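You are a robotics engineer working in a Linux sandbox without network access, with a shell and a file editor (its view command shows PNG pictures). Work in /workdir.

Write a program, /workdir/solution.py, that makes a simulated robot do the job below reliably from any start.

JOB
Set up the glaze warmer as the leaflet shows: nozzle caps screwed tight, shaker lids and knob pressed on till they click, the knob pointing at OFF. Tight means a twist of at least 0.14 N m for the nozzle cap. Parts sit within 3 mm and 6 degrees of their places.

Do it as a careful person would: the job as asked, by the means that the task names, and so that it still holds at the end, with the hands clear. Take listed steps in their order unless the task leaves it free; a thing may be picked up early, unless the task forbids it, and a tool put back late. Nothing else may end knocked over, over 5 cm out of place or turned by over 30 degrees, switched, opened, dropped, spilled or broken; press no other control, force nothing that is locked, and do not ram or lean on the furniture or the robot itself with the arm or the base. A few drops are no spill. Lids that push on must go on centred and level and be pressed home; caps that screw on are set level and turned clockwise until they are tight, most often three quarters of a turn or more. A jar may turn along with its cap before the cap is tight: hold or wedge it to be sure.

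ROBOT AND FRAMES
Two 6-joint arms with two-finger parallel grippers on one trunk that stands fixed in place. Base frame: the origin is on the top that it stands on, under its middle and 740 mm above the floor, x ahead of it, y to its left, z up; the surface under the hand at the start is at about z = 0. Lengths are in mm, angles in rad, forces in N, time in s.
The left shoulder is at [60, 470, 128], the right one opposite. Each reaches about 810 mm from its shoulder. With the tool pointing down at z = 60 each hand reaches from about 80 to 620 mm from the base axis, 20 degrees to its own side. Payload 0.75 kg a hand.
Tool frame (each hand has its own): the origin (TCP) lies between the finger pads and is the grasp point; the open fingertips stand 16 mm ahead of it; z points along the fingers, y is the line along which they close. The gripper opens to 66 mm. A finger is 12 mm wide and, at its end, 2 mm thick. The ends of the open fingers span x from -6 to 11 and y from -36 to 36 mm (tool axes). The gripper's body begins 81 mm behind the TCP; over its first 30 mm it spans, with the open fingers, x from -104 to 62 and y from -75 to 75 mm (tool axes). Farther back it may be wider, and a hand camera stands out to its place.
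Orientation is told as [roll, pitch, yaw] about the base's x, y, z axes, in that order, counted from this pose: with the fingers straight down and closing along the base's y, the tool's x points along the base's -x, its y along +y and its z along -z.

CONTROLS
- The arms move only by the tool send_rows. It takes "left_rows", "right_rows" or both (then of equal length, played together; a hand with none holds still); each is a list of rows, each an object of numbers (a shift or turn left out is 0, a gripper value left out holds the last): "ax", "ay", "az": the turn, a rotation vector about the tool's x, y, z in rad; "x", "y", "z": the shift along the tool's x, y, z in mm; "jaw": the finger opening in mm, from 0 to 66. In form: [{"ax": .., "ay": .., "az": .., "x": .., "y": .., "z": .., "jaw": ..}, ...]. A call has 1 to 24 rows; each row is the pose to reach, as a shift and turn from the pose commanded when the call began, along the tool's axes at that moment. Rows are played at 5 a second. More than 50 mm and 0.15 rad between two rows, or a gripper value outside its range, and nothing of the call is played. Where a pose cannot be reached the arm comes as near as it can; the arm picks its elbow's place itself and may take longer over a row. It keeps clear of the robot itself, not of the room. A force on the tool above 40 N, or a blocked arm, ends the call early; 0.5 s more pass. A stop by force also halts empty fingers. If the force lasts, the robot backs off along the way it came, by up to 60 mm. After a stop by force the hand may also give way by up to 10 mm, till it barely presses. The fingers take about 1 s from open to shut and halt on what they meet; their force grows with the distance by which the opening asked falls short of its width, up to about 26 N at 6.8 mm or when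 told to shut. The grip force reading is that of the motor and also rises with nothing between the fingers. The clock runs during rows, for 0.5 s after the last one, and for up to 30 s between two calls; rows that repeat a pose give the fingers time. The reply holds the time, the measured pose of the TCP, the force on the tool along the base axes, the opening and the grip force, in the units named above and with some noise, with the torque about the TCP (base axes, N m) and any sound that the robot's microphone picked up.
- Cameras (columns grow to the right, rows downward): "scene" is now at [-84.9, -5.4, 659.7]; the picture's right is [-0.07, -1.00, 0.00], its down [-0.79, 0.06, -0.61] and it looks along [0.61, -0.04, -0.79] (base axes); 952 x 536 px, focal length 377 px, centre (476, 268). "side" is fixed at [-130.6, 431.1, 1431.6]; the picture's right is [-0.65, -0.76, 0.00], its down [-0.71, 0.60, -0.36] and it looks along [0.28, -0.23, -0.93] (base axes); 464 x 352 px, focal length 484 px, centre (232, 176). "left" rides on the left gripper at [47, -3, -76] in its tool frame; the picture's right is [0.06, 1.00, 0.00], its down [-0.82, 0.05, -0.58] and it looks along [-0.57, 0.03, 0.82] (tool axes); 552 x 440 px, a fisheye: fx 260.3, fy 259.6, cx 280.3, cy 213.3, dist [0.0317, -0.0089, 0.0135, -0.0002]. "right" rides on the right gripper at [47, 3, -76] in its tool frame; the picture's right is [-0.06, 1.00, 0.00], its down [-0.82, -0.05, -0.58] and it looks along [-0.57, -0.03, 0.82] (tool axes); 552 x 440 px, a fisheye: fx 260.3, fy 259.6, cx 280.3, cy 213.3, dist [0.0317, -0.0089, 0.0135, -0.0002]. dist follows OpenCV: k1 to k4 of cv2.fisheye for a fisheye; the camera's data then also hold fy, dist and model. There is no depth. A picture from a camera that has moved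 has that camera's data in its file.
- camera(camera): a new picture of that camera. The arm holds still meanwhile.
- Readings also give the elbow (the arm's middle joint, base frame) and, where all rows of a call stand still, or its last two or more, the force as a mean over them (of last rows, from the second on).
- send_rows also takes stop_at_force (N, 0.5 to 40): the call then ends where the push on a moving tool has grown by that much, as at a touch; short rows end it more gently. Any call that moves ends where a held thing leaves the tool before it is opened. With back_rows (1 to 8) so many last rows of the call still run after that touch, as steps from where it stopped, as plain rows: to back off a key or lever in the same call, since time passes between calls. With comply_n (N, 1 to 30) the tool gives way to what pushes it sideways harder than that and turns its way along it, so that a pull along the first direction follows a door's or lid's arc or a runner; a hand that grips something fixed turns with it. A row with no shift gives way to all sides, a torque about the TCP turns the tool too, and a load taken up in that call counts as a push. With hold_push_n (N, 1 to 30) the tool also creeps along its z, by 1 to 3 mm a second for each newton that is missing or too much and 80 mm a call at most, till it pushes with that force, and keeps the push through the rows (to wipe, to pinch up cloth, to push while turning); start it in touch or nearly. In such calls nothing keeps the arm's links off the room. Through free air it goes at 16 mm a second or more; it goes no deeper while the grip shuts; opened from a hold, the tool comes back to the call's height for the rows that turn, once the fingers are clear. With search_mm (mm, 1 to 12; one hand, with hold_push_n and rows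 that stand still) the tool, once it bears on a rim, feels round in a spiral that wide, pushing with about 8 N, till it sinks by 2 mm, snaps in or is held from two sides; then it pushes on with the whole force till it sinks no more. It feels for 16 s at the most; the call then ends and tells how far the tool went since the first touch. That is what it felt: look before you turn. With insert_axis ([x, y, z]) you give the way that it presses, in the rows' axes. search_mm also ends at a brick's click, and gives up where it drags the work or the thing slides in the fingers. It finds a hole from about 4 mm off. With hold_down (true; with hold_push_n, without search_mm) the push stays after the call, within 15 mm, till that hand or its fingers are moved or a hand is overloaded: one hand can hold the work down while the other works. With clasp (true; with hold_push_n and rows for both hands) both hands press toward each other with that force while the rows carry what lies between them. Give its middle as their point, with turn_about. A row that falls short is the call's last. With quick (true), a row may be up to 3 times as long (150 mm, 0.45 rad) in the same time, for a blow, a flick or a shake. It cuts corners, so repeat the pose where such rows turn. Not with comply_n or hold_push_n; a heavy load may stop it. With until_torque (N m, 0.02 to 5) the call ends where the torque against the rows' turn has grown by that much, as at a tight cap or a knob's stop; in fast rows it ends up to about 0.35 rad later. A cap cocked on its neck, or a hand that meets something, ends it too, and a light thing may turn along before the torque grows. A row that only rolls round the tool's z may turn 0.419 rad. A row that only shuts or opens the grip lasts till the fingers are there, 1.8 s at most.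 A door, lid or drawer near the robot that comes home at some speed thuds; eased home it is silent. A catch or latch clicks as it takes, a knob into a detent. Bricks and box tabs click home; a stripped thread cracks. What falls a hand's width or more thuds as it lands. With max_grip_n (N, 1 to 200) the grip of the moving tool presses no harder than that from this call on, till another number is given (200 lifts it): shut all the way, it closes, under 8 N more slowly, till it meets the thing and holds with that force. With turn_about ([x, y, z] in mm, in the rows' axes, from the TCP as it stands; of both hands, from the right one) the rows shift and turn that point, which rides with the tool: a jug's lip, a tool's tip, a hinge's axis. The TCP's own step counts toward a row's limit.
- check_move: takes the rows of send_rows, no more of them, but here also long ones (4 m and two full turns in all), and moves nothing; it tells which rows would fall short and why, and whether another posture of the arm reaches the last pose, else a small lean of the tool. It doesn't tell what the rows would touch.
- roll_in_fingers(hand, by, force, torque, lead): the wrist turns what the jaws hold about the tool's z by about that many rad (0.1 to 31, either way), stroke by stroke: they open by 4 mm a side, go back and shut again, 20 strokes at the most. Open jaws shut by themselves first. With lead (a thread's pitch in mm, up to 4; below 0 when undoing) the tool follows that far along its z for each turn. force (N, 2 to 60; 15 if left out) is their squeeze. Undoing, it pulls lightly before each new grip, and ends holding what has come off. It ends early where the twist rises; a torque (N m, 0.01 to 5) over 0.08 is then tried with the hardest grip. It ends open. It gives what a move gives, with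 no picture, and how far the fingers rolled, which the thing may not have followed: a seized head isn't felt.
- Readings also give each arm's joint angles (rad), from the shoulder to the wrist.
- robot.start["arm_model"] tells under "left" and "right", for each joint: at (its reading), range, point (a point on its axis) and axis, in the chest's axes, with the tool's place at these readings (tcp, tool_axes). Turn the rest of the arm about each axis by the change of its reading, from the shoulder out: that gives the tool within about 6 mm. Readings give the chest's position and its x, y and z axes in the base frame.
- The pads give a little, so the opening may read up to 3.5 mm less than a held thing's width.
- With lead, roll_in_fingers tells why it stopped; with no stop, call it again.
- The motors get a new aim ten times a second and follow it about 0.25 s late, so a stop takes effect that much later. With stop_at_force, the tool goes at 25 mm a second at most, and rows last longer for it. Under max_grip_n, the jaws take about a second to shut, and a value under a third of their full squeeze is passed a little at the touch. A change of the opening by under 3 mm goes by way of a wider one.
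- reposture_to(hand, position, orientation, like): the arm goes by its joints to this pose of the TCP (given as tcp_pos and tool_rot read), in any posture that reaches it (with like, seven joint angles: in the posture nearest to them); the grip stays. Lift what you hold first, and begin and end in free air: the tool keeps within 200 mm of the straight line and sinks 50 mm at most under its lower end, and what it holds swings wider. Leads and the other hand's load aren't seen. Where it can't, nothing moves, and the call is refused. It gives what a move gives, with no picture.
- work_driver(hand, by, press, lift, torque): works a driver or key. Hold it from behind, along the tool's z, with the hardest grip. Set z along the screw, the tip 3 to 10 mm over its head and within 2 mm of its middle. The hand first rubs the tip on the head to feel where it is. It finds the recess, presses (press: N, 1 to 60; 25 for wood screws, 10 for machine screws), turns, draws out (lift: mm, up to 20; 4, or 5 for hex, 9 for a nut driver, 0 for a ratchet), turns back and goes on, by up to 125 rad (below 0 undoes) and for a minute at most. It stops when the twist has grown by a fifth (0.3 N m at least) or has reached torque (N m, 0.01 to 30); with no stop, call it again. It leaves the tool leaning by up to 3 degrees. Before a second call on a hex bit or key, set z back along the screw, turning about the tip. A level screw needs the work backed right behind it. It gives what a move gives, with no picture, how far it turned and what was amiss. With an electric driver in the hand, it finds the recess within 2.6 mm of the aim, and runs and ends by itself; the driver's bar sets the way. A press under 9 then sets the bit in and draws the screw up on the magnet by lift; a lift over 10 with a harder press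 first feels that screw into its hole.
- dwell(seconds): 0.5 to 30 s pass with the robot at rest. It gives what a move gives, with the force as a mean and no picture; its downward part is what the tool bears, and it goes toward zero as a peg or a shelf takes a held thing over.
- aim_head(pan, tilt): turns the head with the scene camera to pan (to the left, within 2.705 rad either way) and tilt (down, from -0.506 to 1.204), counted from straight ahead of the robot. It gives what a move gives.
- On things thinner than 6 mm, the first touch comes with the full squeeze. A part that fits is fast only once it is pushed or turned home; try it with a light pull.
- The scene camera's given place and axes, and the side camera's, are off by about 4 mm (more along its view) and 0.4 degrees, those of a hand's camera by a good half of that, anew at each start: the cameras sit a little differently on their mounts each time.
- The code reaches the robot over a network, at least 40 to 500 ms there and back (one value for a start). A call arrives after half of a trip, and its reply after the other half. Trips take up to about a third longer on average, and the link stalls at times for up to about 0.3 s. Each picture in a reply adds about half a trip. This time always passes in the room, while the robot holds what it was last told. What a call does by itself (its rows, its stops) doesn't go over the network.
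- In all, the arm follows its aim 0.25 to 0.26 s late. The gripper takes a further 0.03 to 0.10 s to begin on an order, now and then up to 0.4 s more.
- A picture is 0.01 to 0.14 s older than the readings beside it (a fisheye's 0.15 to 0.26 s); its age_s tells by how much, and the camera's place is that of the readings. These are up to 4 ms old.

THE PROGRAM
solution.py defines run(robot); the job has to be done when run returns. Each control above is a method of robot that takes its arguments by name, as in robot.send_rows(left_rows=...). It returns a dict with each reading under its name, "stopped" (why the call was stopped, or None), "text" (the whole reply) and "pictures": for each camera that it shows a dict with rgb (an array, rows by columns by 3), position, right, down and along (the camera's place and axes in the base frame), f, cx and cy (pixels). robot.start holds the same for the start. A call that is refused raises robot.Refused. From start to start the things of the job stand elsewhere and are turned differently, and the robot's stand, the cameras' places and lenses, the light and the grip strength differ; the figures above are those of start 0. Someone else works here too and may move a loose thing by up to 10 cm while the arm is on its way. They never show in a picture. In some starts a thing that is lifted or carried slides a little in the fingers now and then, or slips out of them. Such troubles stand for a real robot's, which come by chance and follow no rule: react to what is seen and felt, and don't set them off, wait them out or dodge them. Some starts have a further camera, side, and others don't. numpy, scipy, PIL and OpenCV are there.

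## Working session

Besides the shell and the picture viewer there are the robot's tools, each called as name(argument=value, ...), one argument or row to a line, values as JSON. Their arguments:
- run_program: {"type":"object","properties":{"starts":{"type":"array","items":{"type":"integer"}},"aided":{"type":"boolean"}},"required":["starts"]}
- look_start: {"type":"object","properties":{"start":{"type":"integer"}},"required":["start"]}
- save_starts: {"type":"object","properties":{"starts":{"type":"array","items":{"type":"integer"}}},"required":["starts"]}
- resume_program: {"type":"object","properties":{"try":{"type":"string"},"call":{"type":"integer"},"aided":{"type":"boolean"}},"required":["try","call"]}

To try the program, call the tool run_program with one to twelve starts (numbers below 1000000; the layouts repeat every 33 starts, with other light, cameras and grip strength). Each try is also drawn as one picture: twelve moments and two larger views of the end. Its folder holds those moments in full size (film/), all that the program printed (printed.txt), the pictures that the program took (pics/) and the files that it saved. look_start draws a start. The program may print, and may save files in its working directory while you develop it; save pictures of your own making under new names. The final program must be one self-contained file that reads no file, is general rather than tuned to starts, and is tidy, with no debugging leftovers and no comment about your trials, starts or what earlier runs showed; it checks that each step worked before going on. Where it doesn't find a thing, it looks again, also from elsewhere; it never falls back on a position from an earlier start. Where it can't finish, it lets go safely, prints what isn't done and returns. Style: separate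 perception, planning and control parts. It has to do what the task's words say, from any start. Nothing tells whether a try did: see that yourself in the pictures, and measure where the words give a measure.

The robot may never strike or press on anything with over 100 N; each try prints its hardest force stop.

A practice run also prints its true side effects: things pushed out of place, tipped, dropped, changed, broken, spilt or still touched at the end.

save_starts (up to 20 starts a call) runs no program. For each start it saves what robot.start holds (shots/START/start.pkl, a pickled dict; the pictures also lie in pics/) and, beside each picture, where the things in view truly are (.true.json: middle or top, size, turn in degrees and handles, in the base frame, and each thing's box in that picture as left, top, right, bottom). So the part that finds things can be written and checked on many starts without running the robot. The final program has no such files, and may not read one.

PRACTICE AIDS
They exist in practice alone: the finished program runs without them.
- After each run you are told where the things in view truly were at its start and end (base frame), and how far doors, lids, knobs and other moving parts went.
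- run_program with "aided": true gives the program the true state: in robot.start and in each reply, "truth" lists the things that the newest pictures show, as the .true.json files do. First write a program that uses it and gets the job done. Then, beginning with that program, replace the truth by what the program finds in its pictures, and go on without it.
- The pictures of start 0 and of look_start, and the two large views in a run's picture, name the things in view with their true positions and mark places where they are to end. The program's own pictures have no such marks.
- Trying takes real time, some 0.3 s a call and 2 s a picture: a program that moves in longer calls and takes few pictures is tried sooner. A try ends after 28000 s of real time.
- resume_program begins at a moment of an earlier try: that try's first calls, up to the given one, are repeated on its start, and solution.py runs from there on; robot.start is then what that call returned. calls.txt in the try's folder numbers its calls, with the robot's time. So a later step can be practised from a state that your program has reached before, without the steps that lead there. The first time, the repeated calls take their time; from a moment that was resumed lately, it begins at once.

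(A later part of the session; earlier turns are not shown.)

```bash
cd /workdir; cat src/d_world.py; cat src/f_eyes.py; cat dev/hook.py; cat dev/make.py; cat dev/exp005.py
```

```text
# ======================================================================================
# Perception: what is known of the hands and of the table
# ======================================================================================

class Drift:
    """How far a tool truly lies from where its motors read it, as a twist that varies smoothly with
    the joint angles: a Gaussian process that learns from the hand's pictures."""
    FRAMES = ((1.2 * DEG, 3), (1.8 * DEG, 4), (1.5 * DEG, 2), (1.2 * DEG, 1.5))
    RIPPLES = ((0.9, 0.8 * DEG, 4.0), (0.15, 0.12 * DEG, 0.6))
    WEIGHTS = np.array([0.7, 1, 1, 1, 1, 0.35])
    MEMORY = 70

    def __init__(self, chain):
        self.chain = chain
        self.joints, self.rows, self.values = np.zeros((0, 6)), np.zeros((0, 6, 6)), np.zeros((0, 6))
        self.pulls, self.steady, self.precision = np.zeros((0, 6)), np.zeros(6 * len(self.FRAMES)), np.zeros((0, 0))
        self.latest = np.zeros(6)

    def _basis(self, joints):
        """Twists that are constant in the base, the turret, the wrist and the tool."""
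        tool = self.chain.forward(joints)[..., :3, :3]
        frames = (np.eye(3), about(2, self.chain.sense * joints[..., 0]),
                  tool @ about(2, -self.chain.sense * joints[..., 5]), tool)
        basis = np.zeros(joints.shape + (6 * len(frames),))
        for k, (frame, (turns, shifts)) in enumerate(zip(frames, self.FRAMES)):
            basis[..., :3, 6 * k:6 * k + 3], basis[..., 3:, 6 * k + 3:6 * k + 6] = turns * frame, shifts * frame
        return basis

    def _ripples(self, first, second):
        square = cdist(first * self.WEIGHTS, second * self.WEIGHTS, "sqeuclidean")
        return [(np.exp(-0.5 * square / width ** 2), spread(turns, shifts)) for width, turns, shifts in self.RIPPLES]

    def _covariance(self, first, second):
        steady = self._basis(first).reshape(-1, len(self.steady)) @ self._basis(second).reshape(-1, len(self.steady)).T
        return steady + sum(np.kron(near, size) for near, size in self._ripples(first, second))

    def _noise(self, joints):
        jacobian = 0.0005 * self.chain.jacobian(joints)
        return jacobian @ jacobian.T + spread(0.02 * DEG, 0.1)

    def at(self, joints):
        flat = joints.reshape(-1, 6)
        ripple = sum(near @ self.pulls @ size for near, size in self._ripples(flat, self.joints))
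        nearness = np.exp(-0.5 * cdist(flat, self.joints[-1:], "sqeuclidean") / 0.4 ** 2).sum(1, keepdims=True)
        return (self._basis(flat) @ self.steady + ripple + nearness * self.latest).reshape(joints.shape)

    def doubt(self, joints):
        link = self._covariance(joints[None], self.joints)
        return self._covariance(joints[None], joints[None]) + self._noise(joints) - link @ self.precision @ link.T

    def learn(self, joints, before, after):
        """Takes in what a picture added: `before` and `after` are the twist's mean and covariance."""
        scale = np.r_[[DEG] * 3, 1, 1, 1]
        old, new = (np.linalg.inv(doubt / np.outer(scale, scale)) for _, doubt in (before, after))
        gains, axes = np.linalg.eigh(new - old)
        gains = np.sqrt(np.maximum(gains, 1e-4))
        rows = gains[:, None] * axes.T / scale
        value = rows @ before[0] + np.where(gains > 0.02, axes.T @ new @ ((after[0] - before[0]) / scale) / gains, 0)
        keep = np.flatnonzero((length((self.joints - joints) * self.WEIGHTS) > 0.02)
                              | (length(self.rows[:, :, 3:]).sum(1) > 3 * length(rows[:, 3:]).sum()))
        if len(keep) >= self.MEMORY:
            apart = cdist(self.joints[keep], self.joints[keep]) + 9 * np.tri(len(keep))
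            keep = np.delete(keep, apart[:-8].min(1).argmin())
        self.joints, self.rows, self.values = (np.r_[known[keep], [fresh]] for known, fresh in
                                               ((self.joints, joints), (self.rows, rows), (self.values, value)))
        rows = block_diag(*self.rows)
        prior = self._covariance(self.joints, self.joints) + block_diag(*map(self._noise, self.joints))
        gain = np.linalg.solve(rows @ prior @ rows.T + np.eye(len(rows)), rows).T
        self.precision, self.pulls = gain @ rows, (gain @ self.values.ravel()).reshape(-1, 6)
        self.steady = np.einsum("nij,ni->j", self._basis(self.joints), self.pulls)
        self.latest = self.latest + after[0] - self.at(joints)


def box_points(box, pitch):
    """Points on the surface of a box (x0, x1, y0, y1, z0, z1)."""
    ends = np.reshape(box[:6], (3, 2))
    points = lattice(*(np.linspace(a, b, int(np.ceil((b - a) / pitch)) + 1) for a, b in ends))
    return points[((points == ends[:, 0]) | (points == ends[:, 1])).any(1)]


class Hand:
    """An arm as it is read and as it truly stands, and what it holds.  `hold` is the load's pose in
    the tool's frame as last seen, `seized` the one in which it was gripped or to which it has slid."""
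    LINK_RADII = np.repeat([40, 38, 44], [8, 8, 3])

    def __init__(self, name, start):
        self.name = name
        self.chain = Chain(np.add(start["chest position"], start["arm_model"][name]["point"][1]))
        self.drift = Drift(self.chain)
        self.load, self.hold, self.seized = None, np.eye(4), np.eye(4)
        self.read(start)
        self.mount = self.told_mount = inverse(self.chain.forward(self.joints)) @ camera_pose(start["pictures"][name])

    def read(self, reply):
        """Takes in a reply's readings; the tool's pose sharpens the coarse joint angles."""
        roll, pitch, yaw = reply[f"{self.name}_tool_rot"]
        reading = pose(about(2, yaw) @ about(1, pitch) @ about(0, roll) @ DOWN, reply[f"{self.name}_tcp_pos"])
        joints = np.delete(reply[f"{self.name}_joint angles"], 2)
        weights = np.repeat([1 / 0.0004, 1 / 0.12], 3)
        rows = self.chain.jacobian(joints) * weights[:, None]
        miss = twist_between(self.chain.forward(joints), reading) * weights
        self.joints = joints + np.linalg.solve(rows.T @ rows + np.eye(6) / 0.001 ** 2, rows.T @ miss)
        self.gap = reply[f"{self.name}_finger_gap"]
        self.twist = -reading[:3, 2] @ reply[f"{self.name}_torque"]

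    def take_hold(self, part):
        """Notes that the fingers have closed on a part, which squares it to their pads."""
        seen, kind = inverse(self.tool) @ part.pose, part.kind
        holds = [nearest_spin(kind, inverse(grip.pose), seen) for grip in kind.grips]
        moves = [twist_between(pose(position=PINCH), seen @ inverse(hold) @ pose(position=PINCH)) for hold in holds]
        best = np.argmin(length(moves * np.repeat([60, 1], 3)))
        hold = shifted(turned_about(holds[best], moves[best][1] * Y, PINCH), moves[best][3:] * [1, 0, 1])
        self.load, self.hold, self.seized, part.seated = part, hold, hold.copy(), False

    def tool_at(self, joints):
        return twisted(self.chain.forward(joints), self.drift.at(joints))

    @property
    def tool(self):
        return self.tool_at(self.joints)

    def joints_for(self, tools, rounds=3):
        """The joint readings at which the tool truly has these poses."""
        joints = self.chain.solve(tools)
        for _ in range(rounds):
            joints = self.chain.solve(twisted(tools, -self.drift.at(np.maximum(joints, self.chain.LOW))))
        return joints

    def link_balls(self, joints):
        """Middles of the balls, of LINK_RADII, that enclose the arm up to the gripper's motor."""
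        tool, axes, places = self.chain.links(joints)
        shoulder, elbow, wrist = (places[..., k, None, :] for k in (1, 2, 3))
        upper = elbow - shoulder
        crank = 0.96 * upper - 0.19 * cross(axes[..., 1, None, :], upper)
        shares = np.linspace(0, 1, 8)[:, None]
        return np.concatenate([shoulder + (0.1 + 0.9 * shares) * crank, elbow + shares * (wrist - elbow),
                               wrist + shares[1:4] * 105 * tool[..., None, :3, 2]], axis=-2)


class Thing(Body):
    """One of the things on the table.  It is `known` once it has been seen, until it is missed."""

    def __init__(self, kind, place=None):
        super().__init__(kind.solids, np.eye(4) if place is None else place)
        self.kind, self.known, self.seated, self.support = kind, place is not None, False, np.nan

    @property
    def centre(self):
        return carry(self.pose, self.kind.centre)


class World:
    """The warmer, the things round it and the two hands."""

    def __init__(self, start):
        self.hands = [Hand(name, start) for name in ("left", "right")]
        self.warmer, self.leaflet = Thing(WARMER), Thing(LEAFLET)
        self.parts = [Thing(kind) for kind in (INSERT, PLATE, *BOTTLES, *SHAKERS, KNOB, THERMOMETER, *[CAP, LID] * 3)]
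        self.robot = Body([lathe([(radius, 0, UNKNOWN), (radius, top, UNKNOWN), (0, top, UNKNOWN)], (x, y, 0), 3, 500)
                           for x, y, radius, top in ROBOT_POSTS], np.eye(4))

    def other(self, hand):
        return self.hands[1 - self.hands.index(hand)]

    def standing(self):
        """The parts whose place is known and that no hand holds."""
        return [part for part in self.parts if part.known and all(part is not hand.load for hand in self.hands)]

    def scenery(self):
        return [thing for thing in (self.warmer, self.leaflet) if thing.known] + self.standing() + [self.robot]

    def ground(self, points):
        """The height of whatever would bear a thing at these points."""
        height = np.zeros(points.shape[:-1])
        if self.warmer.known:
            local = carry(inverse(self.warmer.pose), points)
            for box in WARMER.bounds[:GROUND_BOXES]:
                height[footprint_distance(local, box) < 0] = box[5]
        return height

    def lowered(self, kind, poses):
        """The poses, moved up or down till the thing touches the ground."""
        points = carry(poses, kind.outside)
        return shifted(poses, (self.ground(points) - points[..., 2]).max(-1)[..., None] * Z)

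    def nearest_rest(self, kind, place):
        """The pose nearest to this one in which the thing lies flat."""
        up = place[2, :3]
        spins = about(2, [-heading(-up)]) if kind.folds == ROUND else kind.spins[:, :3, :3]
        ups = np.array([(rest @ spin)[2] for rest in kind.rests for spin in spins])
        level = turned_about(place, swing(place[:3, :3] @ ups[(ups @ up).argmax()], Z), carry(place, kind.centre))
        return self.lowered(kind, level)


# ======================================================================================
# Perception: taking pictures and keeping the world up to date
# ======================================================================================

SEARCH_ORDER = [[INSERT], [PLATE], BOTTLES, SHAKERS, [LID, CAP], [KNOB], [THERMOMETER]]
STANDARDS = (0.6, 0.55, 0.47)
# How far a load may be from where it was gripped, about the pinch: if it sits firm, and if it slides.
FIRM = spread([0.5 * DEG, 0.7 * DEG, 0.5 * DEG], [0.6, 0.3, 0.6])
SLIDE = spread([2 * DEG, 10 * DEG, 2 * DEG], [4, 0.8, 5])


def blot(picture, points, margin):
    """Marks the convex shape round some points as unusable in a picture."""
    if (((points - picture.eye) @ picture.pose[:3, 2]) > 1).all() or picture.lens is not None:
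        mask = np.zeros(picture.valid.shape, np.uint8)
        outline = cv2.convexHull(np.clip(picture.project(points), -3000, 3000).astype(np.int32))
        cv2.fillConvexPoly(mask, outline, 1)
        cv2.polylines(mask, [outline], True, 1, 2 * margin + 1)
        picture.valid &= mask == 0


def blot_arm(picture, hand, own):
    """Marks what an arm hides as unusable; `own` tells that the picture is from its own camera."""
    tool = picture.pose @ inverse(hand.mount) if own else hand.tool
    ahead = own or unit(tool[:3, 3] - picture.eye) @ picture.pose[:3, 2] > 0.2
    for side, piece in itertools.product((-1, 1), FINGER_SOLIDS if ahead else ()):
        points = np.r_[piece.corners, piece.points]
        blot(picture, carry(tool, (points + Y * hand.gap / 2) * [1, side, 1]), 4 if own else 10)
    for box in GRIPPER_BOXES if ahead and not own else ():
        blot(picture, carry(tool, box_points(box, 200)), 10)
    mask = np.zeros(picture.valid.shape, np.uint8)
    mask[GRIPPER_ROW:] = own
    for middle, radius in zip(hand.link_balls(hand.joints)[:12 if own else None], hand.LINK_RADII):
        if unit(middle - picture.eye) @ picture.pose[:3, 2] > 0.3:
            outline = picture.project(middle + radius * unit(box_points((-1, 1) * 3, 1)))
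            cv2.fillConvexPoly(mask, cv2.convexHull(np.clip(outline, -3000, 3000).astype(np.int32)), 1)
    picture.valid &= mask == 0


def calibrate_mount(hand, pictures):
    """Finds where a hand's camera truly sits from the dark outlines of the fingers.  `pictures` are
    pairs of a picture and the gap between the fingers."""
    shares = np.linspace(0, 1, 8)[:, None, None]
    lines = (FINGER_LINES[:, 0] + shares * (FINGER_LINES[:, 1] - FINGER_LINES[:, 0])).reshape(-1, 3)
    along = np.tile(unit(FINGER_LINES[:, 1] - FINGER_LINES[:, 0]), (len(shares), 1))
    deviations = np.repeat([0.22 * DEG, 2.0], 3)

    def traced(error, shift=0.0):
        back = inverse(twisted(hand.told_mount, error * deviations))
        return np.array([[picture.project(carry(picture.pose @ back, (lines + shift * along + Y * gap / 2) * [1, side, 1]))
                          for side in (-1, 1)] for picture, gap in pictures])

    error = np.zeros(6)
    for reach in (18, 10, 5, 3):
        pixels = traced(error)
        outward = unit(traced(error, 0.1) - pixels)[..., ::-1] * [[[1, -1]], [[-1, 1]]]
        steps = np.arange(-reach, reach + 0.1, 0.25)
        grey = np.array([sample(picture.contrast[..., 0].copy(), rows.reshape(-1, len(steps), 2)) - 30 for (picture, _), rows
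                         in zip(pictures, pixels[..., None, :] + steps[:, None] * outward[..., None, :])])
        rise = ((grey[..., 14:] - grey[..., 8:-6]) * (grey[..., :-14] < 70)).reshape(pixels.shape[:-1] + (-1,))
        edges = pixels + steps[11:-3][rise.argmax(-1)][..., None] * outward
        outward *= (rise.max(-1) > 15)[..., None]
        error = least_squares(lambda guess: np.r_[((traced(guess) - edges) * outward).sum(-1).ravel(), 0.7 * guess],
                              error, loss="soft_l1", f_scale=0.7, max_nfev=15).x
    hand.mount = twisted(hand.told_mount, error * deviations)


class Eyes:
    """Takes pictures and keeps the world in step with them."""

    def __init__(self, robot, world):
        self.robot, self.world = robot, world

    def _take(self, camera):
        return Picture(self.robot.camera(camera=camera)["pictures"][camera])

    def _in_view(self, picture, things, share=0.3):
        return [thing for thing in things
                if picture.shows(picture.project(carry(thing.pose, thing.kind.outside))).mean() > share]

    def overview(self):
        """A picture from the head, aligned with the warmer; None if the warmer isn't found."""
        world, picture = self.world, self._take("scene")
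        for hand in world.hands:
            blot_arm(picture, hand, own=False)
        if world.warmer.known:
            fit([(picture, world.warmer)], [picture], world.scenery(), (4, 2.5, 1.5, 1))
        elif not find_warmer(world, picture):
            return None
        return picture

    def look(self, hand, focus=(), calibrate=False):
        """A picture from a hand.  It corrects the hand's pose, its load's, and those of the `focus` things."""
        picture = self._take(hand.name)
        if calibrate:
            calibrate_mount(hand, [(picture, hand.gap)])
        picture.pose = hand.tool @ hand.mount
        for arm in self.world.hands:
            blot_arm(picture, arm, own=arm is hand)
        if hand.load:
            self._follow_load(hand, picture)
        for part in dict.fromkeys(self._follow_hand(hand, picture, list(focus))):
            if not part.seated:
                part.known = False
                self.search([picture], [part], part.centre, 130)
                #D note('   MISSED', part.kind.name, 'refound' if part.known else 'lost', part.centre)
        return picture

    def _follow_load(self, hand, picture):
        """Fits the load where it was gripped; if it fits clearly better elsewhere, it has slid."""
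        tool, load, scenery = hand.tool, hand.load, self.world.scenery()
        axes = block_diag(tool[:3, :3], tool[:3, :3])

        def doubt_at(point, doubt):
            arm = lever(point - carry(tool, PINCH)) @ axes
            return arm @ doubt @ arm.T

        def fitted(start, doubt, blurs):
            load.pose, load.doubt = start, doubt_at(start[:3, 3], doubt)
            fit([(picture, load)], [load], scenery, blurs)
            return Contour(picture, load, scenery).support(), inverse(tool) @ load.pose

        load.pose = expected = tool @ hand.hold
        twist = best_twist(picture, [load], scenery, doubt_at(picture.eye, SLIDE))
        slid = [fitted(start, SLIDE / 3, (4, 2.5, 1.5, 1))
                for start in (expected, picture.pose @ inverse(twisted(picture.pose, twist)) @ expected)]
        load.support, hand.hold = fitted(tool @ hand.seized, FIRM, (2.5, 1.5, 1))
        support, hold = max(slid, key=lambda result: result[0])
        #D note('   load %.2f' % load.support, twist_between(hand.seized, hand.hold)/UN, '%.2f' % support, twist_between(hand.seized, hold)/UN)
        if support > load.support + 0.07:
            load.support, hand.hold, hand.seized = support, hold, hold
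        load.pose = tool @ hand.hold
        for box in load.kind.bounds:
            points = np.vstack([solid.points for solid in load.solids])
            blot(picture, carry(load.pose, points[box_distance(points, box) < 0.5]), 3)

    def _follow_hand(self, hand, picture, focus):
        """Fits the camera to the warmer and the nearest parts; a part that isn't there is missed."""
        world, told, scenery = self.world, picture.pose, self.world.scenery()
        before = hand.drift.at(hand.joints), 2 * hand.drift.doubt(hand.joints) + spread(0.1 * DEG, 0.5)
        arm = lever(picture.eye - hand.tool[:3, 3])
        doubt = arm @ before[1] @ arm.T
        marks = sorted(self._in_view(picture, world.standing(), 0.15),
                       key=lambda part: (part not in focus, length(part.centre - picture.eye)))[:7]
        priors = {part: (part.pose, part.doubt + (spread(0.1 * DEG, 0.12) if part.seated else spread([0, 0, DEG], [1, 1, 0])))
                  for part in marks}
        start = twisted(told, best_twist(picture, [world.warmer, *marks], scenery, doubt + spread(0, 1)))
        while True:
            picture.pose, picture.doubt = start, doubt
            fit([(picture, thing) for thing in (world.warmer, *marks)], [picture, *self._reset(marks, priors)],
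                scenery, (3.5, 2, 1.3, 1), means={picture: told})
            for part in (world.warmer, *marks):
                part.support = self._support(picture, part, scenery)
            absent = [part for part in marks if part.support < 0.33]
            #D note('   look', hand.name[0], twist_between(told, picture.pose)/UN, 'sd', np.sqrt(np.diag(picture.doubt))/UN, ' '.join(f'{p.kind.name[:4]}{p.support:.2f}' for p in (world.warmer, *marks)))
            if not absent:
                break
            marks = [part for part in marks if part not in self._reset(absent, priors)]
        back = np.linalg.inv(arm)
        after = twist_between(hand.chain.forward(hand.joints), picture.pose @ inverse(hand.mount)), back @ picture.doubt @ back.T
        if not world.warmer.support < 0.4:
            hand.drift.learn(hand.joints, before, after)
        return [part for part in self._in_view(picture, priors, 0.6) if part not in marks] \
            + [part for part in focus if part not in marks]

    @staticmethod
    def _reset(parts, priors):
        for part in parts:
            part.pose, part.doubt = priors[part]
        return parts

    @staticmethod
    def _support(picture, thing, scenery):
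        """The share of a thing's contour that lies on edges; NaN if too little of it is in view."""
        contour = Contour(picture, thing, scenery)
        return contour.support(1.5) if contour.extent.sum() > (400 if thing.kind is WARMER else 60) else np.nan

    def search(self, pictures, parts, near=(0, 0, 0), within=np.inf):
        """Looks for missing parts in pictures: the large and plain ones first, and ever less strictly."""
        world = self.world
        bodies = world.scenery() + [Body([TABLE_TOP], world.warmer.pose)]
        search = Search(world, [Evidence(picture, bodies) for picture in pictures])
        for standard, group in itertools.product(STANDARDS, SEARCH_ORDER):
            search.find([part for part in parts if part.kind in group], standard, near, within)
        return search

# ---------------- development hook
import pickle,time,traceback,builtins,os
cv2.setNumThreads(1)
np.set_printoptions(precision=1,suppress=True,linewidth=250,floatmode='fixed')
UN=np.r_[DEG,DEG,DEG,1,1,1]
class DEV: log=[]; snaps=[]; clock=0; t0=time.time(); out=None; truth={}; start=None; n=0; npic=0; wait=0; job=None
def note(*a):
    if DEV.out: builtins.print(f'{DEV.n} {DEV.clock:.0f}',*a,file=DEV.out,flush=True)
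def print(*a): note('PRINT',*a); builtins.print(*a)
class Proxy:
    def __init__(s,r): s.r=r; s.start=r.start; s.Refused=r.Refused
    def __getattr__(s,n):
        def f(**k):
            t=time.time(); r=getattr(s.r,n)(**k); DEV.wait+=time.time()-t; DEV.n+=1; DEV.clock=r.get('clock',DEV.clock); DEV.npic+=bool(r['pictures'])
            DEV.log.append((n,k,{**r,'pictures':{c:{a:b for a,b in d.items() if a!='rgb'} for c,d in r['pictures'].items()}})); DEV.last=r
            extra=[l for l in r['text'].split('\n') if l and not l.startswith(('clock','left_','right_','chest','head pan','taken','left joints allow','right joints allow','stops so far'))]
            if extra: note('TEXT',n,' | '.join(extra))
            return r
        return f
def true_of(part):
    W=DEV.job.world; c=[t for t in DEV.last.get('truth',[]) if t['name'].split()[-1]==part.kind.name.split()[-1]]
    if not c or DEV.origin is None: return ''
    me=carry(inverse(W.warmer.pose),part.centre); t=min(c,key=lambda t:length(me+DEV.origin-t['centre']))
    return f"{part.kind.name} true {np.subtract(t['centre'],DEV.origin)} tilt {t['tilt']} yaw {t['yaw']} est-true {me+DEV.origin-t['centre']} tilt {tilt_of(part.pose)/DEG:.1f}"
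_look=Eyes.look
def look(s,hand,focus=(),**k):
    p=_look(s,hand,focus,**k); W=s.world
    if hand.load: hand.load.pose=hand.tool@hand.hold
    for x in ([hand.load] if hand.load else focus): note('   pic',DEV.npic,true_of(x))
    DEV.snaps.append(dict(n=DEV.n,npic=DEV.npic,cam=hand.name,pose=p.pose,doubt=p.doubt,joints=hand.joints,gap=hand.gap,mount=hand.mount,warmer=W.warmer.pose,leaflet=W.leaflet.pose,load=W.parts.index(hand.load) if hand.load else None,focus=[W.parts.index(x) for x in focus],parts=[(x.pose,x.known,x.seated) for x in W.parts]))
    return p
Eyes.look=look
def run(robot):
    DEV.out=open('notes.txt','w'); DEV.start=STARTS.get(tuple(robot.start['left_tcp_pos']))
    pl=[t['centre'] for t in robot.start.get('truth',[]) if t['name']=='well plate']; DEV.origin=np.array([pl[0][0]-45,pl[0][1]-285,0]) if pl else None
    DEV.log.append(('start',{},{**robot.start,'pictures':{c:{a:b for a,b in d.items() if a!='rgb'} for c,d in robot.start['pictures'].items()}}))
    try: DEV.job=Job(Proxy(robot)); DEV.job.run()
    except Exception: print(traceback.format_exc()[-900:])
    finally:
        pickle.dump((DEV.log,DEV.snaps),open('log.pkl','wb')); print(f'real {time.time()-DEV.t0:.0f} waiting {DEV.wait:.0f} calls {DEV.n} pics {DEV.npic} clock {DEV.clock}')
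import glob,re,sys,pickle,json,os
s=''.join(open(f).read() for f in sorted(glob.glob('/workdir/src/*.py')))
if sys.argv[1:]:
    if not os.path.exists('/workdir/dev/starts.txt'): open('/workdir/dev/starts.txt','w').write(repr({tuple(pickle.load(open(f'/workdir/shots/{k}/start.pkl','rb'))['left_tcp_pos']):k for k in range(40)}))
    s=s.replace('#D ','')+'\nSTARTS='+open('/workdir/dev/starts.txt').read()+open('/workdir/dev/hook.py').read()+open('/workdir/dev/exp.py').read()
else: s=re.sub(r'(?m)^ *#D .*\n','',s)
open('/workdir/solution.py','w').write(s); compile(s,'solution.py','exec'); print(len(s.split('\n')),'lines')
def wanted(seat):
    back=seat.kind in (INSERT,PLATE,THERMOMETER) or 'pandan' in seat.label
    return back if DEV.start in (8,13) else seat.kind in (*SHAKERS[1:],KNOB) or seat.label in('lid of the yellow shaker','lid of the blue shaker')
def experiment(job,hand,seat):
    arm=job.drives.arms[hand]; h=hand.name
    def st(tag,r): note(' EXP',tag,'miss',seat.miss(hand.tool@hand.hold)/UN,'F',r[h+'_force'],'T',r[h+'_torque'],'lead',(arm.command-hand.joints)*1e3,'gap',hand.gap,r[h+'_gripper_force'])
    if seat.kind in (LID,KNOB):
        J=hand.chain.jacobian(hand.joints); d=np.linalg.solve(J,np.r_[0,0,0,0,0,-1.])
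        for i in range(6):
            r=arm.send([arm.command+4*d]*2); st('press%d'%i,r)
            if 'click' in r['text'] or r['stopped']: break
        job.watch_load(hand); st('after',r)
        arm.send([hand.joints+arm.friction.state[:,0]]*2)
    if seat.kind is CAP:
        for i in range(3):
            r=job.drives.call('roll_in_fingers',hand=h,by=7,force=20,torque=0.2,lead=3); st('roll',r); job.watch_load(hand) if 0 else None
            if r['stopped'] or 'tight' in r['text'] or 'twist' in r['text']: break
_sv=Job.survey
def survey(s):
    _sv(s)
    for hand,arm in s.drives.arms.items():
        T=hand.chain.forward(arm.command); q=hand.joints; c=DEV.clock
        try:
            s.drives.call('reposture_to',hand=hand.name,position=T[:3,3].tolist(),orientation=Rotation.from_matrix(T[:3,:3]@DOWN).as_euler('xyz').tolist(),like=np.insert(arm.command,2,0).tolist())
            note('REPOSTURE',DEV.clock-c,(hand.joints-q)*1e3,(arm.command-hand.joints)*1e3)
        except Exception as e: note('REPOSTURE',e)
Job.survey=survey
```

```bash
cd /workdir; cat src/b_models.py; grep -n "^def \|^class \|^[A-Z_, ]* = " src/a_geometry.py
```

```text
DOWN = np.diag([-1.0, 1.0, -1.0])
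PINCH = np.array([3.7, 0.0, 11.0])
FULL_GAP = 66.0
FISHEYE_CIRCLE = 280
GRIPPER_ROW = 405
EDGE_SLOPE = 0.05


@dataclass(eq=False)
class Grip:
    """A way to hold a part: the tool's pose in the part's frame, the width held, and a penalty."""
    pose: np.ndarray
    width: float
    cost: float


def grips(point, width, headings, tilts, cost=0.0):
    """Grips that pinch a part at `point`, from above and leaning to either side (degrees)."""
    rotations = [turn(Z * angle * DEG) @ turn(Y * tilt * DEG) @ DOWN
                 for angle in headings for tilt in sorted({*tilts, *np.negative(tilts)})]
    return [Grip(pose(rotation, point - rotation @ PINCH), width, cost) for rotation in rotations]


@dataclass(eq=False)
class Kind:
    """A sort of thing.  Its frame has the origin under its middle and z up as it is mounted."""
    name: str
    solids: list
    colour: int
    bounds: list                    # rounded boxes that enclose it: x0, x1, y0, y1, z0, z1, corner radius
    folds: int = 1                  # how many turns about z leave it as it is; ROUND for all
    rests: tuple = ((0, 0),)        # how it can lie on a level top: tilt and spin in degrees
    grips: list = field(default_factory=list)
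    squat: bool = False             # whether it falls back onto its foot when let go at a slant

    def __post_init__(self):
        self.bounds = np.array(self.bounds, float)
        self.rests = [turn(Y * tilt * DEG) @ turn(Z * spin * DEG) for tilt, spin in self.rests]
        self.spins = np.array([pose(turn(Z * 2 * np.pi * k / self.folds)) for k in range(self.folds)])
        corners = np.vstack([solid.corners for solid in self.solids])
        self.centre = (corners.min(0) + corners.max(0)) / 2
        self.radius = length(corners - self.centre).max()
        self.shell = corners[ConvexHull(corners).vertices]
        edges = np.vstack([solid.points for solid in self.solids])
        self.outside = np.r_[farthest_apart(self.shell, 32), farthest_apart(edges, 72)]


def nearest_spin(kind, place, like):
    """Among the poses that leave a thing just as `place` does, the one nearest to `like`."""
    relative = place[:3, :3].T @ like[:3, :3]
    spin = np.arctan2(relative[1, 0] - relative[0, 1], relative[0, 0] + relative[1, 1])
    return place @ pose(about(2, spin if kind.folds == ROUND else spin - wrapped(spin, 2 * np.pi / kind.folds)))


ROUND = 24
LEANS = (0, 15, 30, 45, 60, 75, 90)

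INSERT = Kind(
    "water insert",
    [lathe([(0, 0, PAN), (4, 0, PAN, 107.5, 34), *arc(3, 59.6, 1, 0, 180, PAN, 107.5, 34), (0, 4, PAN, 107.5, 34),
            (0, 4, PAN)], steps=2, pitch=4.1),
     *[lathe([(1.5, 59.6, PAN, 15.9, 0), *arc(0, 84.5, 1.5, 0, 90, PAN, 15.9, 0)], (0, y, 0), 2) for y in (-36.2, 36.2)]],
    PAN, [(-111.5, 111.5, -38, 38, 0, 52, 0), (-111.5, 111.5, 35.5, 38, 0, 61, 0), (-111.5, 111.5, -38, -35.5, 0, 61, 0),
          (-111.5, -109, -38, 38, 0, 61, 0), (109, 111.5, -38, 38, 0, 61, 0), (-17.5, 17.5, 34.5, 38, 0, 86, 0),
          (-17.5, 17.5, -38, -34.5, 0, 86, 0)], folds=2,
    grips=grips((0, 36.2, 72), 4, (0, 180), (0, 12, 24)))

PLATE = Kind(
    "well plate",
    [blocks([(1, -107.4, 107.4, -33.2, 33.2, 0, 3.8), (0, 85.7, 91.7, -3, 3, 0, 3.8)]
            + [(0, x - 21.7, x + 21.7, -21.7, 21.7, 0, 3.8) for x in (-74.8, -15, 44.9)]
            + [(1, x - 2.5, x + 2.5, -17.5, 17.5, 0, 22) for x in (-45, 15)], BLACK, 4.1)],
    BLACK, [(-108, 108, -34, 34, 0, 4, 0), (-48, -42, -18, 18, 0, 22, 0), (12, 18, -18, 18, 0, 22, 0)],
    grips=grips((15, 0, 13), 5, (90, 270), (0, 12, 24)))


def bottle(name, colour):
    profile = [(0, 0, colour), (9.6, 0, colour, 11.4, 11.4), (9.6, 83.5, WHITE, 11.4, 11.4), (9.6, 92, WHITE, 11.4, 11.4),
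               (11, 99, WHITE, 8.2, 8.2), (15, 103, WHITE), (15.8, 106, WHITE), (11.9, 106, WHITE),
               *arc(10.6, 116.7, 1.3, 0, 180, WHITE), (9.3, 114.6, colour), (0, 114.6, colour)]
    return Kind(f"{name} bottle", [lathe(profile, steps=5)], colour,
                [(-21, 21, -21, 21, 0, 102, 9), (-13, 13, -13, 13, 0, 118, 13)], folds=4, rests=((0, 0), (90, 0)),
                grips=grips((0, 0, 84), 42, (0,), LEANS[:3]) + grips((0, 0, 68), 42, (0,), LEANS[2:]))


def shaker(name, colour):
    profile = [(0, 0, colour), (19.95, 0, colour), (19.95, 44.5, WHITE), (19.95, 51.7, WHITE), (17.9, 51.7, WHITE),
               *arc(16.9, 59, 1, 0, 180, WHITE), (15.9, 54, colour), (0, 54, colour)]
    return Kind(f"{name} shaker", [lathe(profile)], colour, [(-20, 20, -20, 20, 0, 60, 20)], folds=ROUND,
                rests=((0, 0), (90, 0)), grips=grips((0, 0, 36), 40, (0,), LEANS))


BOTTLES = [bottle("chocolate", BROWN), bottle("strawberry", PINK), bottle("pandan", GREEN)]
SHAKERS = [shaker("red", RED), shaker("yellow", YELLOW), shaker("blue", BLUE)]

CAP = Kind(
    "nozzle cap",
    [lathe([(r, z, WHITE) for r, z in
            ((0, 14), (13.5, 14), (13.5, 0), (16.2, 0), (15.9, 15.8), (6, 16.1), (2, 42), (0, 42))])],
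    WHITE, [(-16.5, 16.5, -16.5, 16.5, 0, 17, 16.5), (-5, 5, -5, 5, 0, 42, 5)], folds=ROUND,
    rests=((0, 0), (90, 0), (117, 0)), grips=grips((0, 0, 9), 32.6, (0,), LEANS + (7,)), squat=True)

LID = Kind(
    "shaker lid",
    [lathe([(r, z, STEEL) for r, z in ((0, 0), (21.5, 0), (21.5, 13.1), (16.5, 16), (0, 16))], steps=8)],
    STEEL, [(-21.5, 21.5, -21.5, 21.5, 0, 16, 21.5)], folds=ROUND,
    grips=grips((0, 0, 8), 43, (0,), LEANS[:4]), squat=True)
# The lid's top has one hole in the middle and two rings of holes round it.
LID_TOP, HOLE_PITCH = 16.0, 6.0

THERMOMETER = Kind(
    "thermometer",
    [lathe([(r, z, STEEL) for r, z in
            ((0, 0), (1.2, 0), (2.4, 12), (2.4, 42), (7, 42), (7, 66.5), (16.2, 66.5), (16.2, 77), (0, 77))], steps=6)],
    STEEL, [(-16.5, 16.5, -16.5, 16.5, 66, 77, 16.5), (-7, 7, -7, 7, 42, 66, 7), (-3, 3, -3, 3, 0, 42, 3)],
    folds=ROUND, rests=((77.3, 0),), grips=grips((0, 0, 71.5), 33, (0,), LEANS + (38,)))

KNOB = Kind(
    "heat knob",
    [lathe([(0, 0, BLACK), (16, 0, BLACK), (16, 5.2, BLACK), (0, 5.2, BLACK)]),
     hull([(x, y, z) for x, y in ((-15.2, -6), (-15.2, 6), (9.2, -6), (9.2, 6), (18.4, 0)) for z in (5.2, 21)], BLACK),
     patch(1.5, 16, -1.7, 1.7, 21.2, WHITE)],
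    BLACK, [(-16, 16, -16, 16, 0, 6, 16), (-15, 19, -6.5, 6.5, 0, 21, 3)], rests=((0, 0), (121, 90), (121, -90)),
    grips=grips((0, 0, 14), 12.4, (0, 180), LEANS) + grips((0, 0, 5), 32, (0, 40, 140, 180, 220, 320), LEANS[2:], 2),
    squat=True)

BOARD_TOP, DECK_TOP, WARMER_TOP = 12.0, 44.0, 92.0
RINGS = [(-53.2, y, DECK_TOP) for y in (98.2, 38.2, -21.8)]
SHAFT = (-44.1, -92, DECK_TOP)

WARMER = Kind(
    "warmer",
    [blocks([(1, -89.6, 89.6, -134, 134, BOARD_TOP, DECK_TOP), (1, -5.2, 89.6, -134, 134, BOARD_TOP, WARMER_TOP - 0.3),
             (0, 3.2, 81, -113.4, 113.4, 34, WARMER_TOP - 0.3)], CREAM, 4),
     *[lathe([(24.6, 0, kind.colour), (24.6, 11, kind.colour), (20.7, 11, kind.colour), (20.7, 0, kind.colour)], place)
       for place, kind in zip(RINGS, SHAKERS)],
     *[Solid([[(-5.4, y + 15, 80.3), (-5.4, y - 15, 80.3), (-5.4, y - 15, 87.5), (-5.4, y + 15, 87.5)]], kind.colour)
       for y, kind in zip((75, 15, -45), BOTTLES)],
     patch(-85.9, -9.5, -126.5, -57, DECK_TOP + 0.3, BLACK),
     lathe([(7.9, 0, STEEL), (7.9, 1.6, STEEL), (2.4, 1.6, STEEL), (2.4, 12.2, STEEL), (0, 12.2, STEEL)], SHAFT, 4),
     lathe([(10, 0, WOOD, 144.7, 409.6), (10, BOARD_TOP, WOOD, 144.7, 409.6), (0, BOARD_TOP, WOOD)], (50, 0, 0), 3, 7.3),
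     lathe([(12, BOARD_TOP, WOOD), (12, 58, WOOD), (3.5, 58, BLACK), (0, 58, BLACK)], (170, -330, 0), 5)],
    CREAM, [(-105, 205, -420, 420, 0, BOARD_TOP, 10), (20, 70, 190, 380, 0, 20, 0), (-90, 90, -135, 135, 0, DECK_TOP, 0),
            (-6, 90, -135, 135, 0, WARMER_TOP, 0), (158, 182, -342, -318, 0, 58, 12), (-47, -41, -95, -89, 0, 56, 3),
            *[(x - 24.5, x + 24.5, y - 24.5, y + 24.5, 0, z + 11, 24.5) for x, y, z in RINGS]])
GROUND_BOXES = 4

LEAFLET = Kind(
    "leaflet", [hull([(x, y, z) for y in (-211, 211) for x, z in ((0, 0), (0, 304), (2, 0), (2, 304))], UNKNOWN, 6.1)],
    UNKNOWN, [(0, 160, -212, 212, 0, 305, 0)])
LEAFLET_POSE = pose(turn(Y * 0.5), (219, 0, 0))

# The table top, the wall to the left of the warmer and the wall behind it, in the warmer's frame.
TABLE_TOP = patch(-700, 420, -1200, 625, 0, TABLE, 500)
ROOM_BOUNDS = np.array([(-2e3, 2e3, -2e3, 2e3, -500, 0, 0), (-2e3, 2e3, 625, 2e3, 0, 2e3, 0), (420, 2e3, -2e3, 2e3, 0, 2e3, 0)])

# The finger on the tool's +y side, with y counted from its pad, as two convex pieces.
FINGER = [np.array([(8.6, 0, 16.5), (-1.2, 0, 16.5), (8.6, 2.2, 16.5), (-1.2, 2.2, 16.5),
                    (-27.5, 7.3, -55), (-21, 23, -55), (19, 23.3, -34), (19, 5, -34)]),
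          np.array([(x, y, z) for y in (6, 25.5) for x, z in ((20, -36), (28, -47), (29, -55), (21, -82), (-17, -82), (-17, -55))])]
FINGER_SOLIDS = [hull(points, BLACK, 6) for points in FINGER]
# Pieces of a finger's silhouette in its hand's camera, each with the finger on its right.
FINGER_LINES = np.array([[(14.7, 14.8, -13.4), (9.4, 3.9, 12.6)], [(6.2, 0, 16.6), (1.2, 0, 16.6)],
                         [(-3.3, 0.6, 10.8), (-25, 6.6, -48.2)]])
# Boxes round the rest of the gripper in the tool's frame: rail, camera, bracket and motor.
GRIPPER_BOXES = [(-32, 32, -75, 75, -125, -81), (33, 62, -17, 17, -110, -66), (-104, -30, -30, 30, -150, -88),
                 (-40, 40, -42, 42, -215, -120)]
# Upright cylinders round the arms' feet and the head's mast: x, y, radius and height.
ROBOT_POSTS = [(60, 470, 110, 22), (60, -470, 110, 22), (60, 470, 75, 160), (60, -470, 75, 160),
               (-80, 470, 95, 75), (-80, -470, 95, 75), (0, 0, 52, 45), (-10, 0, 28, 140), (-40, 0, 30, 280)]


class Chain:
    """The kinematics of one arm: waist, shoulder, elbow, forearm roll, wrist pitch and wrist roll."""
    UPPER, CRANK, FORE, HAND = 305.85, 0.19595, 300.0, 199.74
    LOW = np.array([-2.9, -1.7, 0.26, -2.6, 0.25, -2.94])
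    HIGH = np.array([2.9, 1.2, 2.9, 2.6, 2.16, 2.94])

    def __init__(self, shoulder):
        self.shoulder = np.asarray(shoulder, float)
        self.sense = -np.sign(self.shoulder[1])

    def links(self, joints):
        """The tool's pose, the joints' axes, and a point on each axis."""
        waist, shoulder, elbow, roll, pitch, wrist = np.moveaxis(joints, -1, 0)
        base = about(2, self.sense * waist)
        forearm = base @ about(1, shoulder + elbow) @ about(2, self.sense * roll)
        tool = forearm @ about(1, pitch) @ about(2, self.sense * wrist)
        middle = self.shoulder + self.UPPER * (base @ about(1, shoulder + self.CRANK))[..., 2]
        end = middle + self.FORE * forearm[..., 2]
        axes = [self.sense * base[..., 2], base[..., 1], base[..., 1],
                self.sense * forearm[..., 2], forearm[..., 1], self.sense * tool[..., 2]]
        start = np.broadcast_to(self.shoulder, end.shape)
        return pose(tool, end + self.HAND * tool[..., 2]), np.stack(axes, -2), np.stack([start, start, middle, end, end, end], -2)

    def forward(self, joints):
        return self.links(joints)[0]

    def jacobian(self, joints, point=None):
        """The twist about `point` (or the tool's origin) per radian of each joint."""
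        tool, axes, places = self.links(joints)
        return np.c_[axes, cross(axes, (tool[:3, 3] if point is None else point) - places)].T

    def solve(self, tools):
        """Joint angles for tool poses.  Out of reach, the elbow's angle falls below its range."""
        reach = tools[..., :3, 3] - self.HAND * tools[..., :3, 2] - self.shoulder
        span = length(reach)
        waist = np.arctan2(reach[..., 1], reach[..., 0])
        bend = np.arccos(np.clip((span ** 2 - self.UPPER ** 2 - self.FORE ** 2) / (2 * self.UPPER * self.FORE), -1, 1))
        lean = np.arccos(reach[..., 2] / span) - np.arctan2(self.FORE * np.sin(bend), self.UPPER + self.FORE * np.cos(bend))
        rest = np.swapaxes(about(2, waist) @ about(1, lean + bend), -1, -2) @ tools[..., :3, :3]
        beyond = np.maximum(span - self.UPPER - self.FORE, 0) / 100
        return np.stack([self.sense * waist, lean - self.CRANK, bend + self.CRANK - beyond,
                         self.sense * np.arctan2(rest[..., 1, 2], rest[..., 0, 2]),
                         np.arccos(np.clip(rest[..., 2, 2], -1, 1)),
                         self.sense * np.arctan2(rest[..., 2, 1], -rest[..., 2, 0])], axis=-1)

    def slack(self, joints):
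        """How far the joints are from their nearest limit; negative beyond it."""
        return np.minimum(joints - self.LOW, self.HIGH - joints).min(-1)
25:X, Y, Z = np.eye(3)
26:DEG = np.pi / 180
29:def turn(vector):
35:def turn_vector(matrix):
43:def about(axis, angles):
54:def pose(rotation=np.eye(3), position=(0, 0, 0)):
60:def inverse(frame):
64:def carry(frame, points):
70:def shifted(frame, shift):
74:def turned_about(frame, vector, point):
79:def twisted(frame, twist):
83:def twist_between(start, end):
87:def length(vectors):
91:def unit(vectors):
96:def cross(a, b):
102:def swing(start, end):
108:def wrapped(angle, period=2 * np.pi):
112:def tilt_of(frame):
116:def heading(vector):
120:def lever(arm):
127:def spread(turns, shifts):
132:def lattice(*axes):
136:class Solid:
199:def lathe(profile, at=(0, 0, 0), steps=7, pitch=3.0):
212:def arc(radius, z, size, first, last, *rest):
218:def blocks(boxes, material, pitch=3.0):
237:def hull(points, material, pitch=3.0):
247:def patch(x0, x1, y0, y1, z, material, pitch=3.0):
252:def farthest_apart(points, count):
260:def footprint_distance(points, box):
267:def box_distance(points, box):
275:class Body:
287:def cast(bodies, eye, rays):
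```

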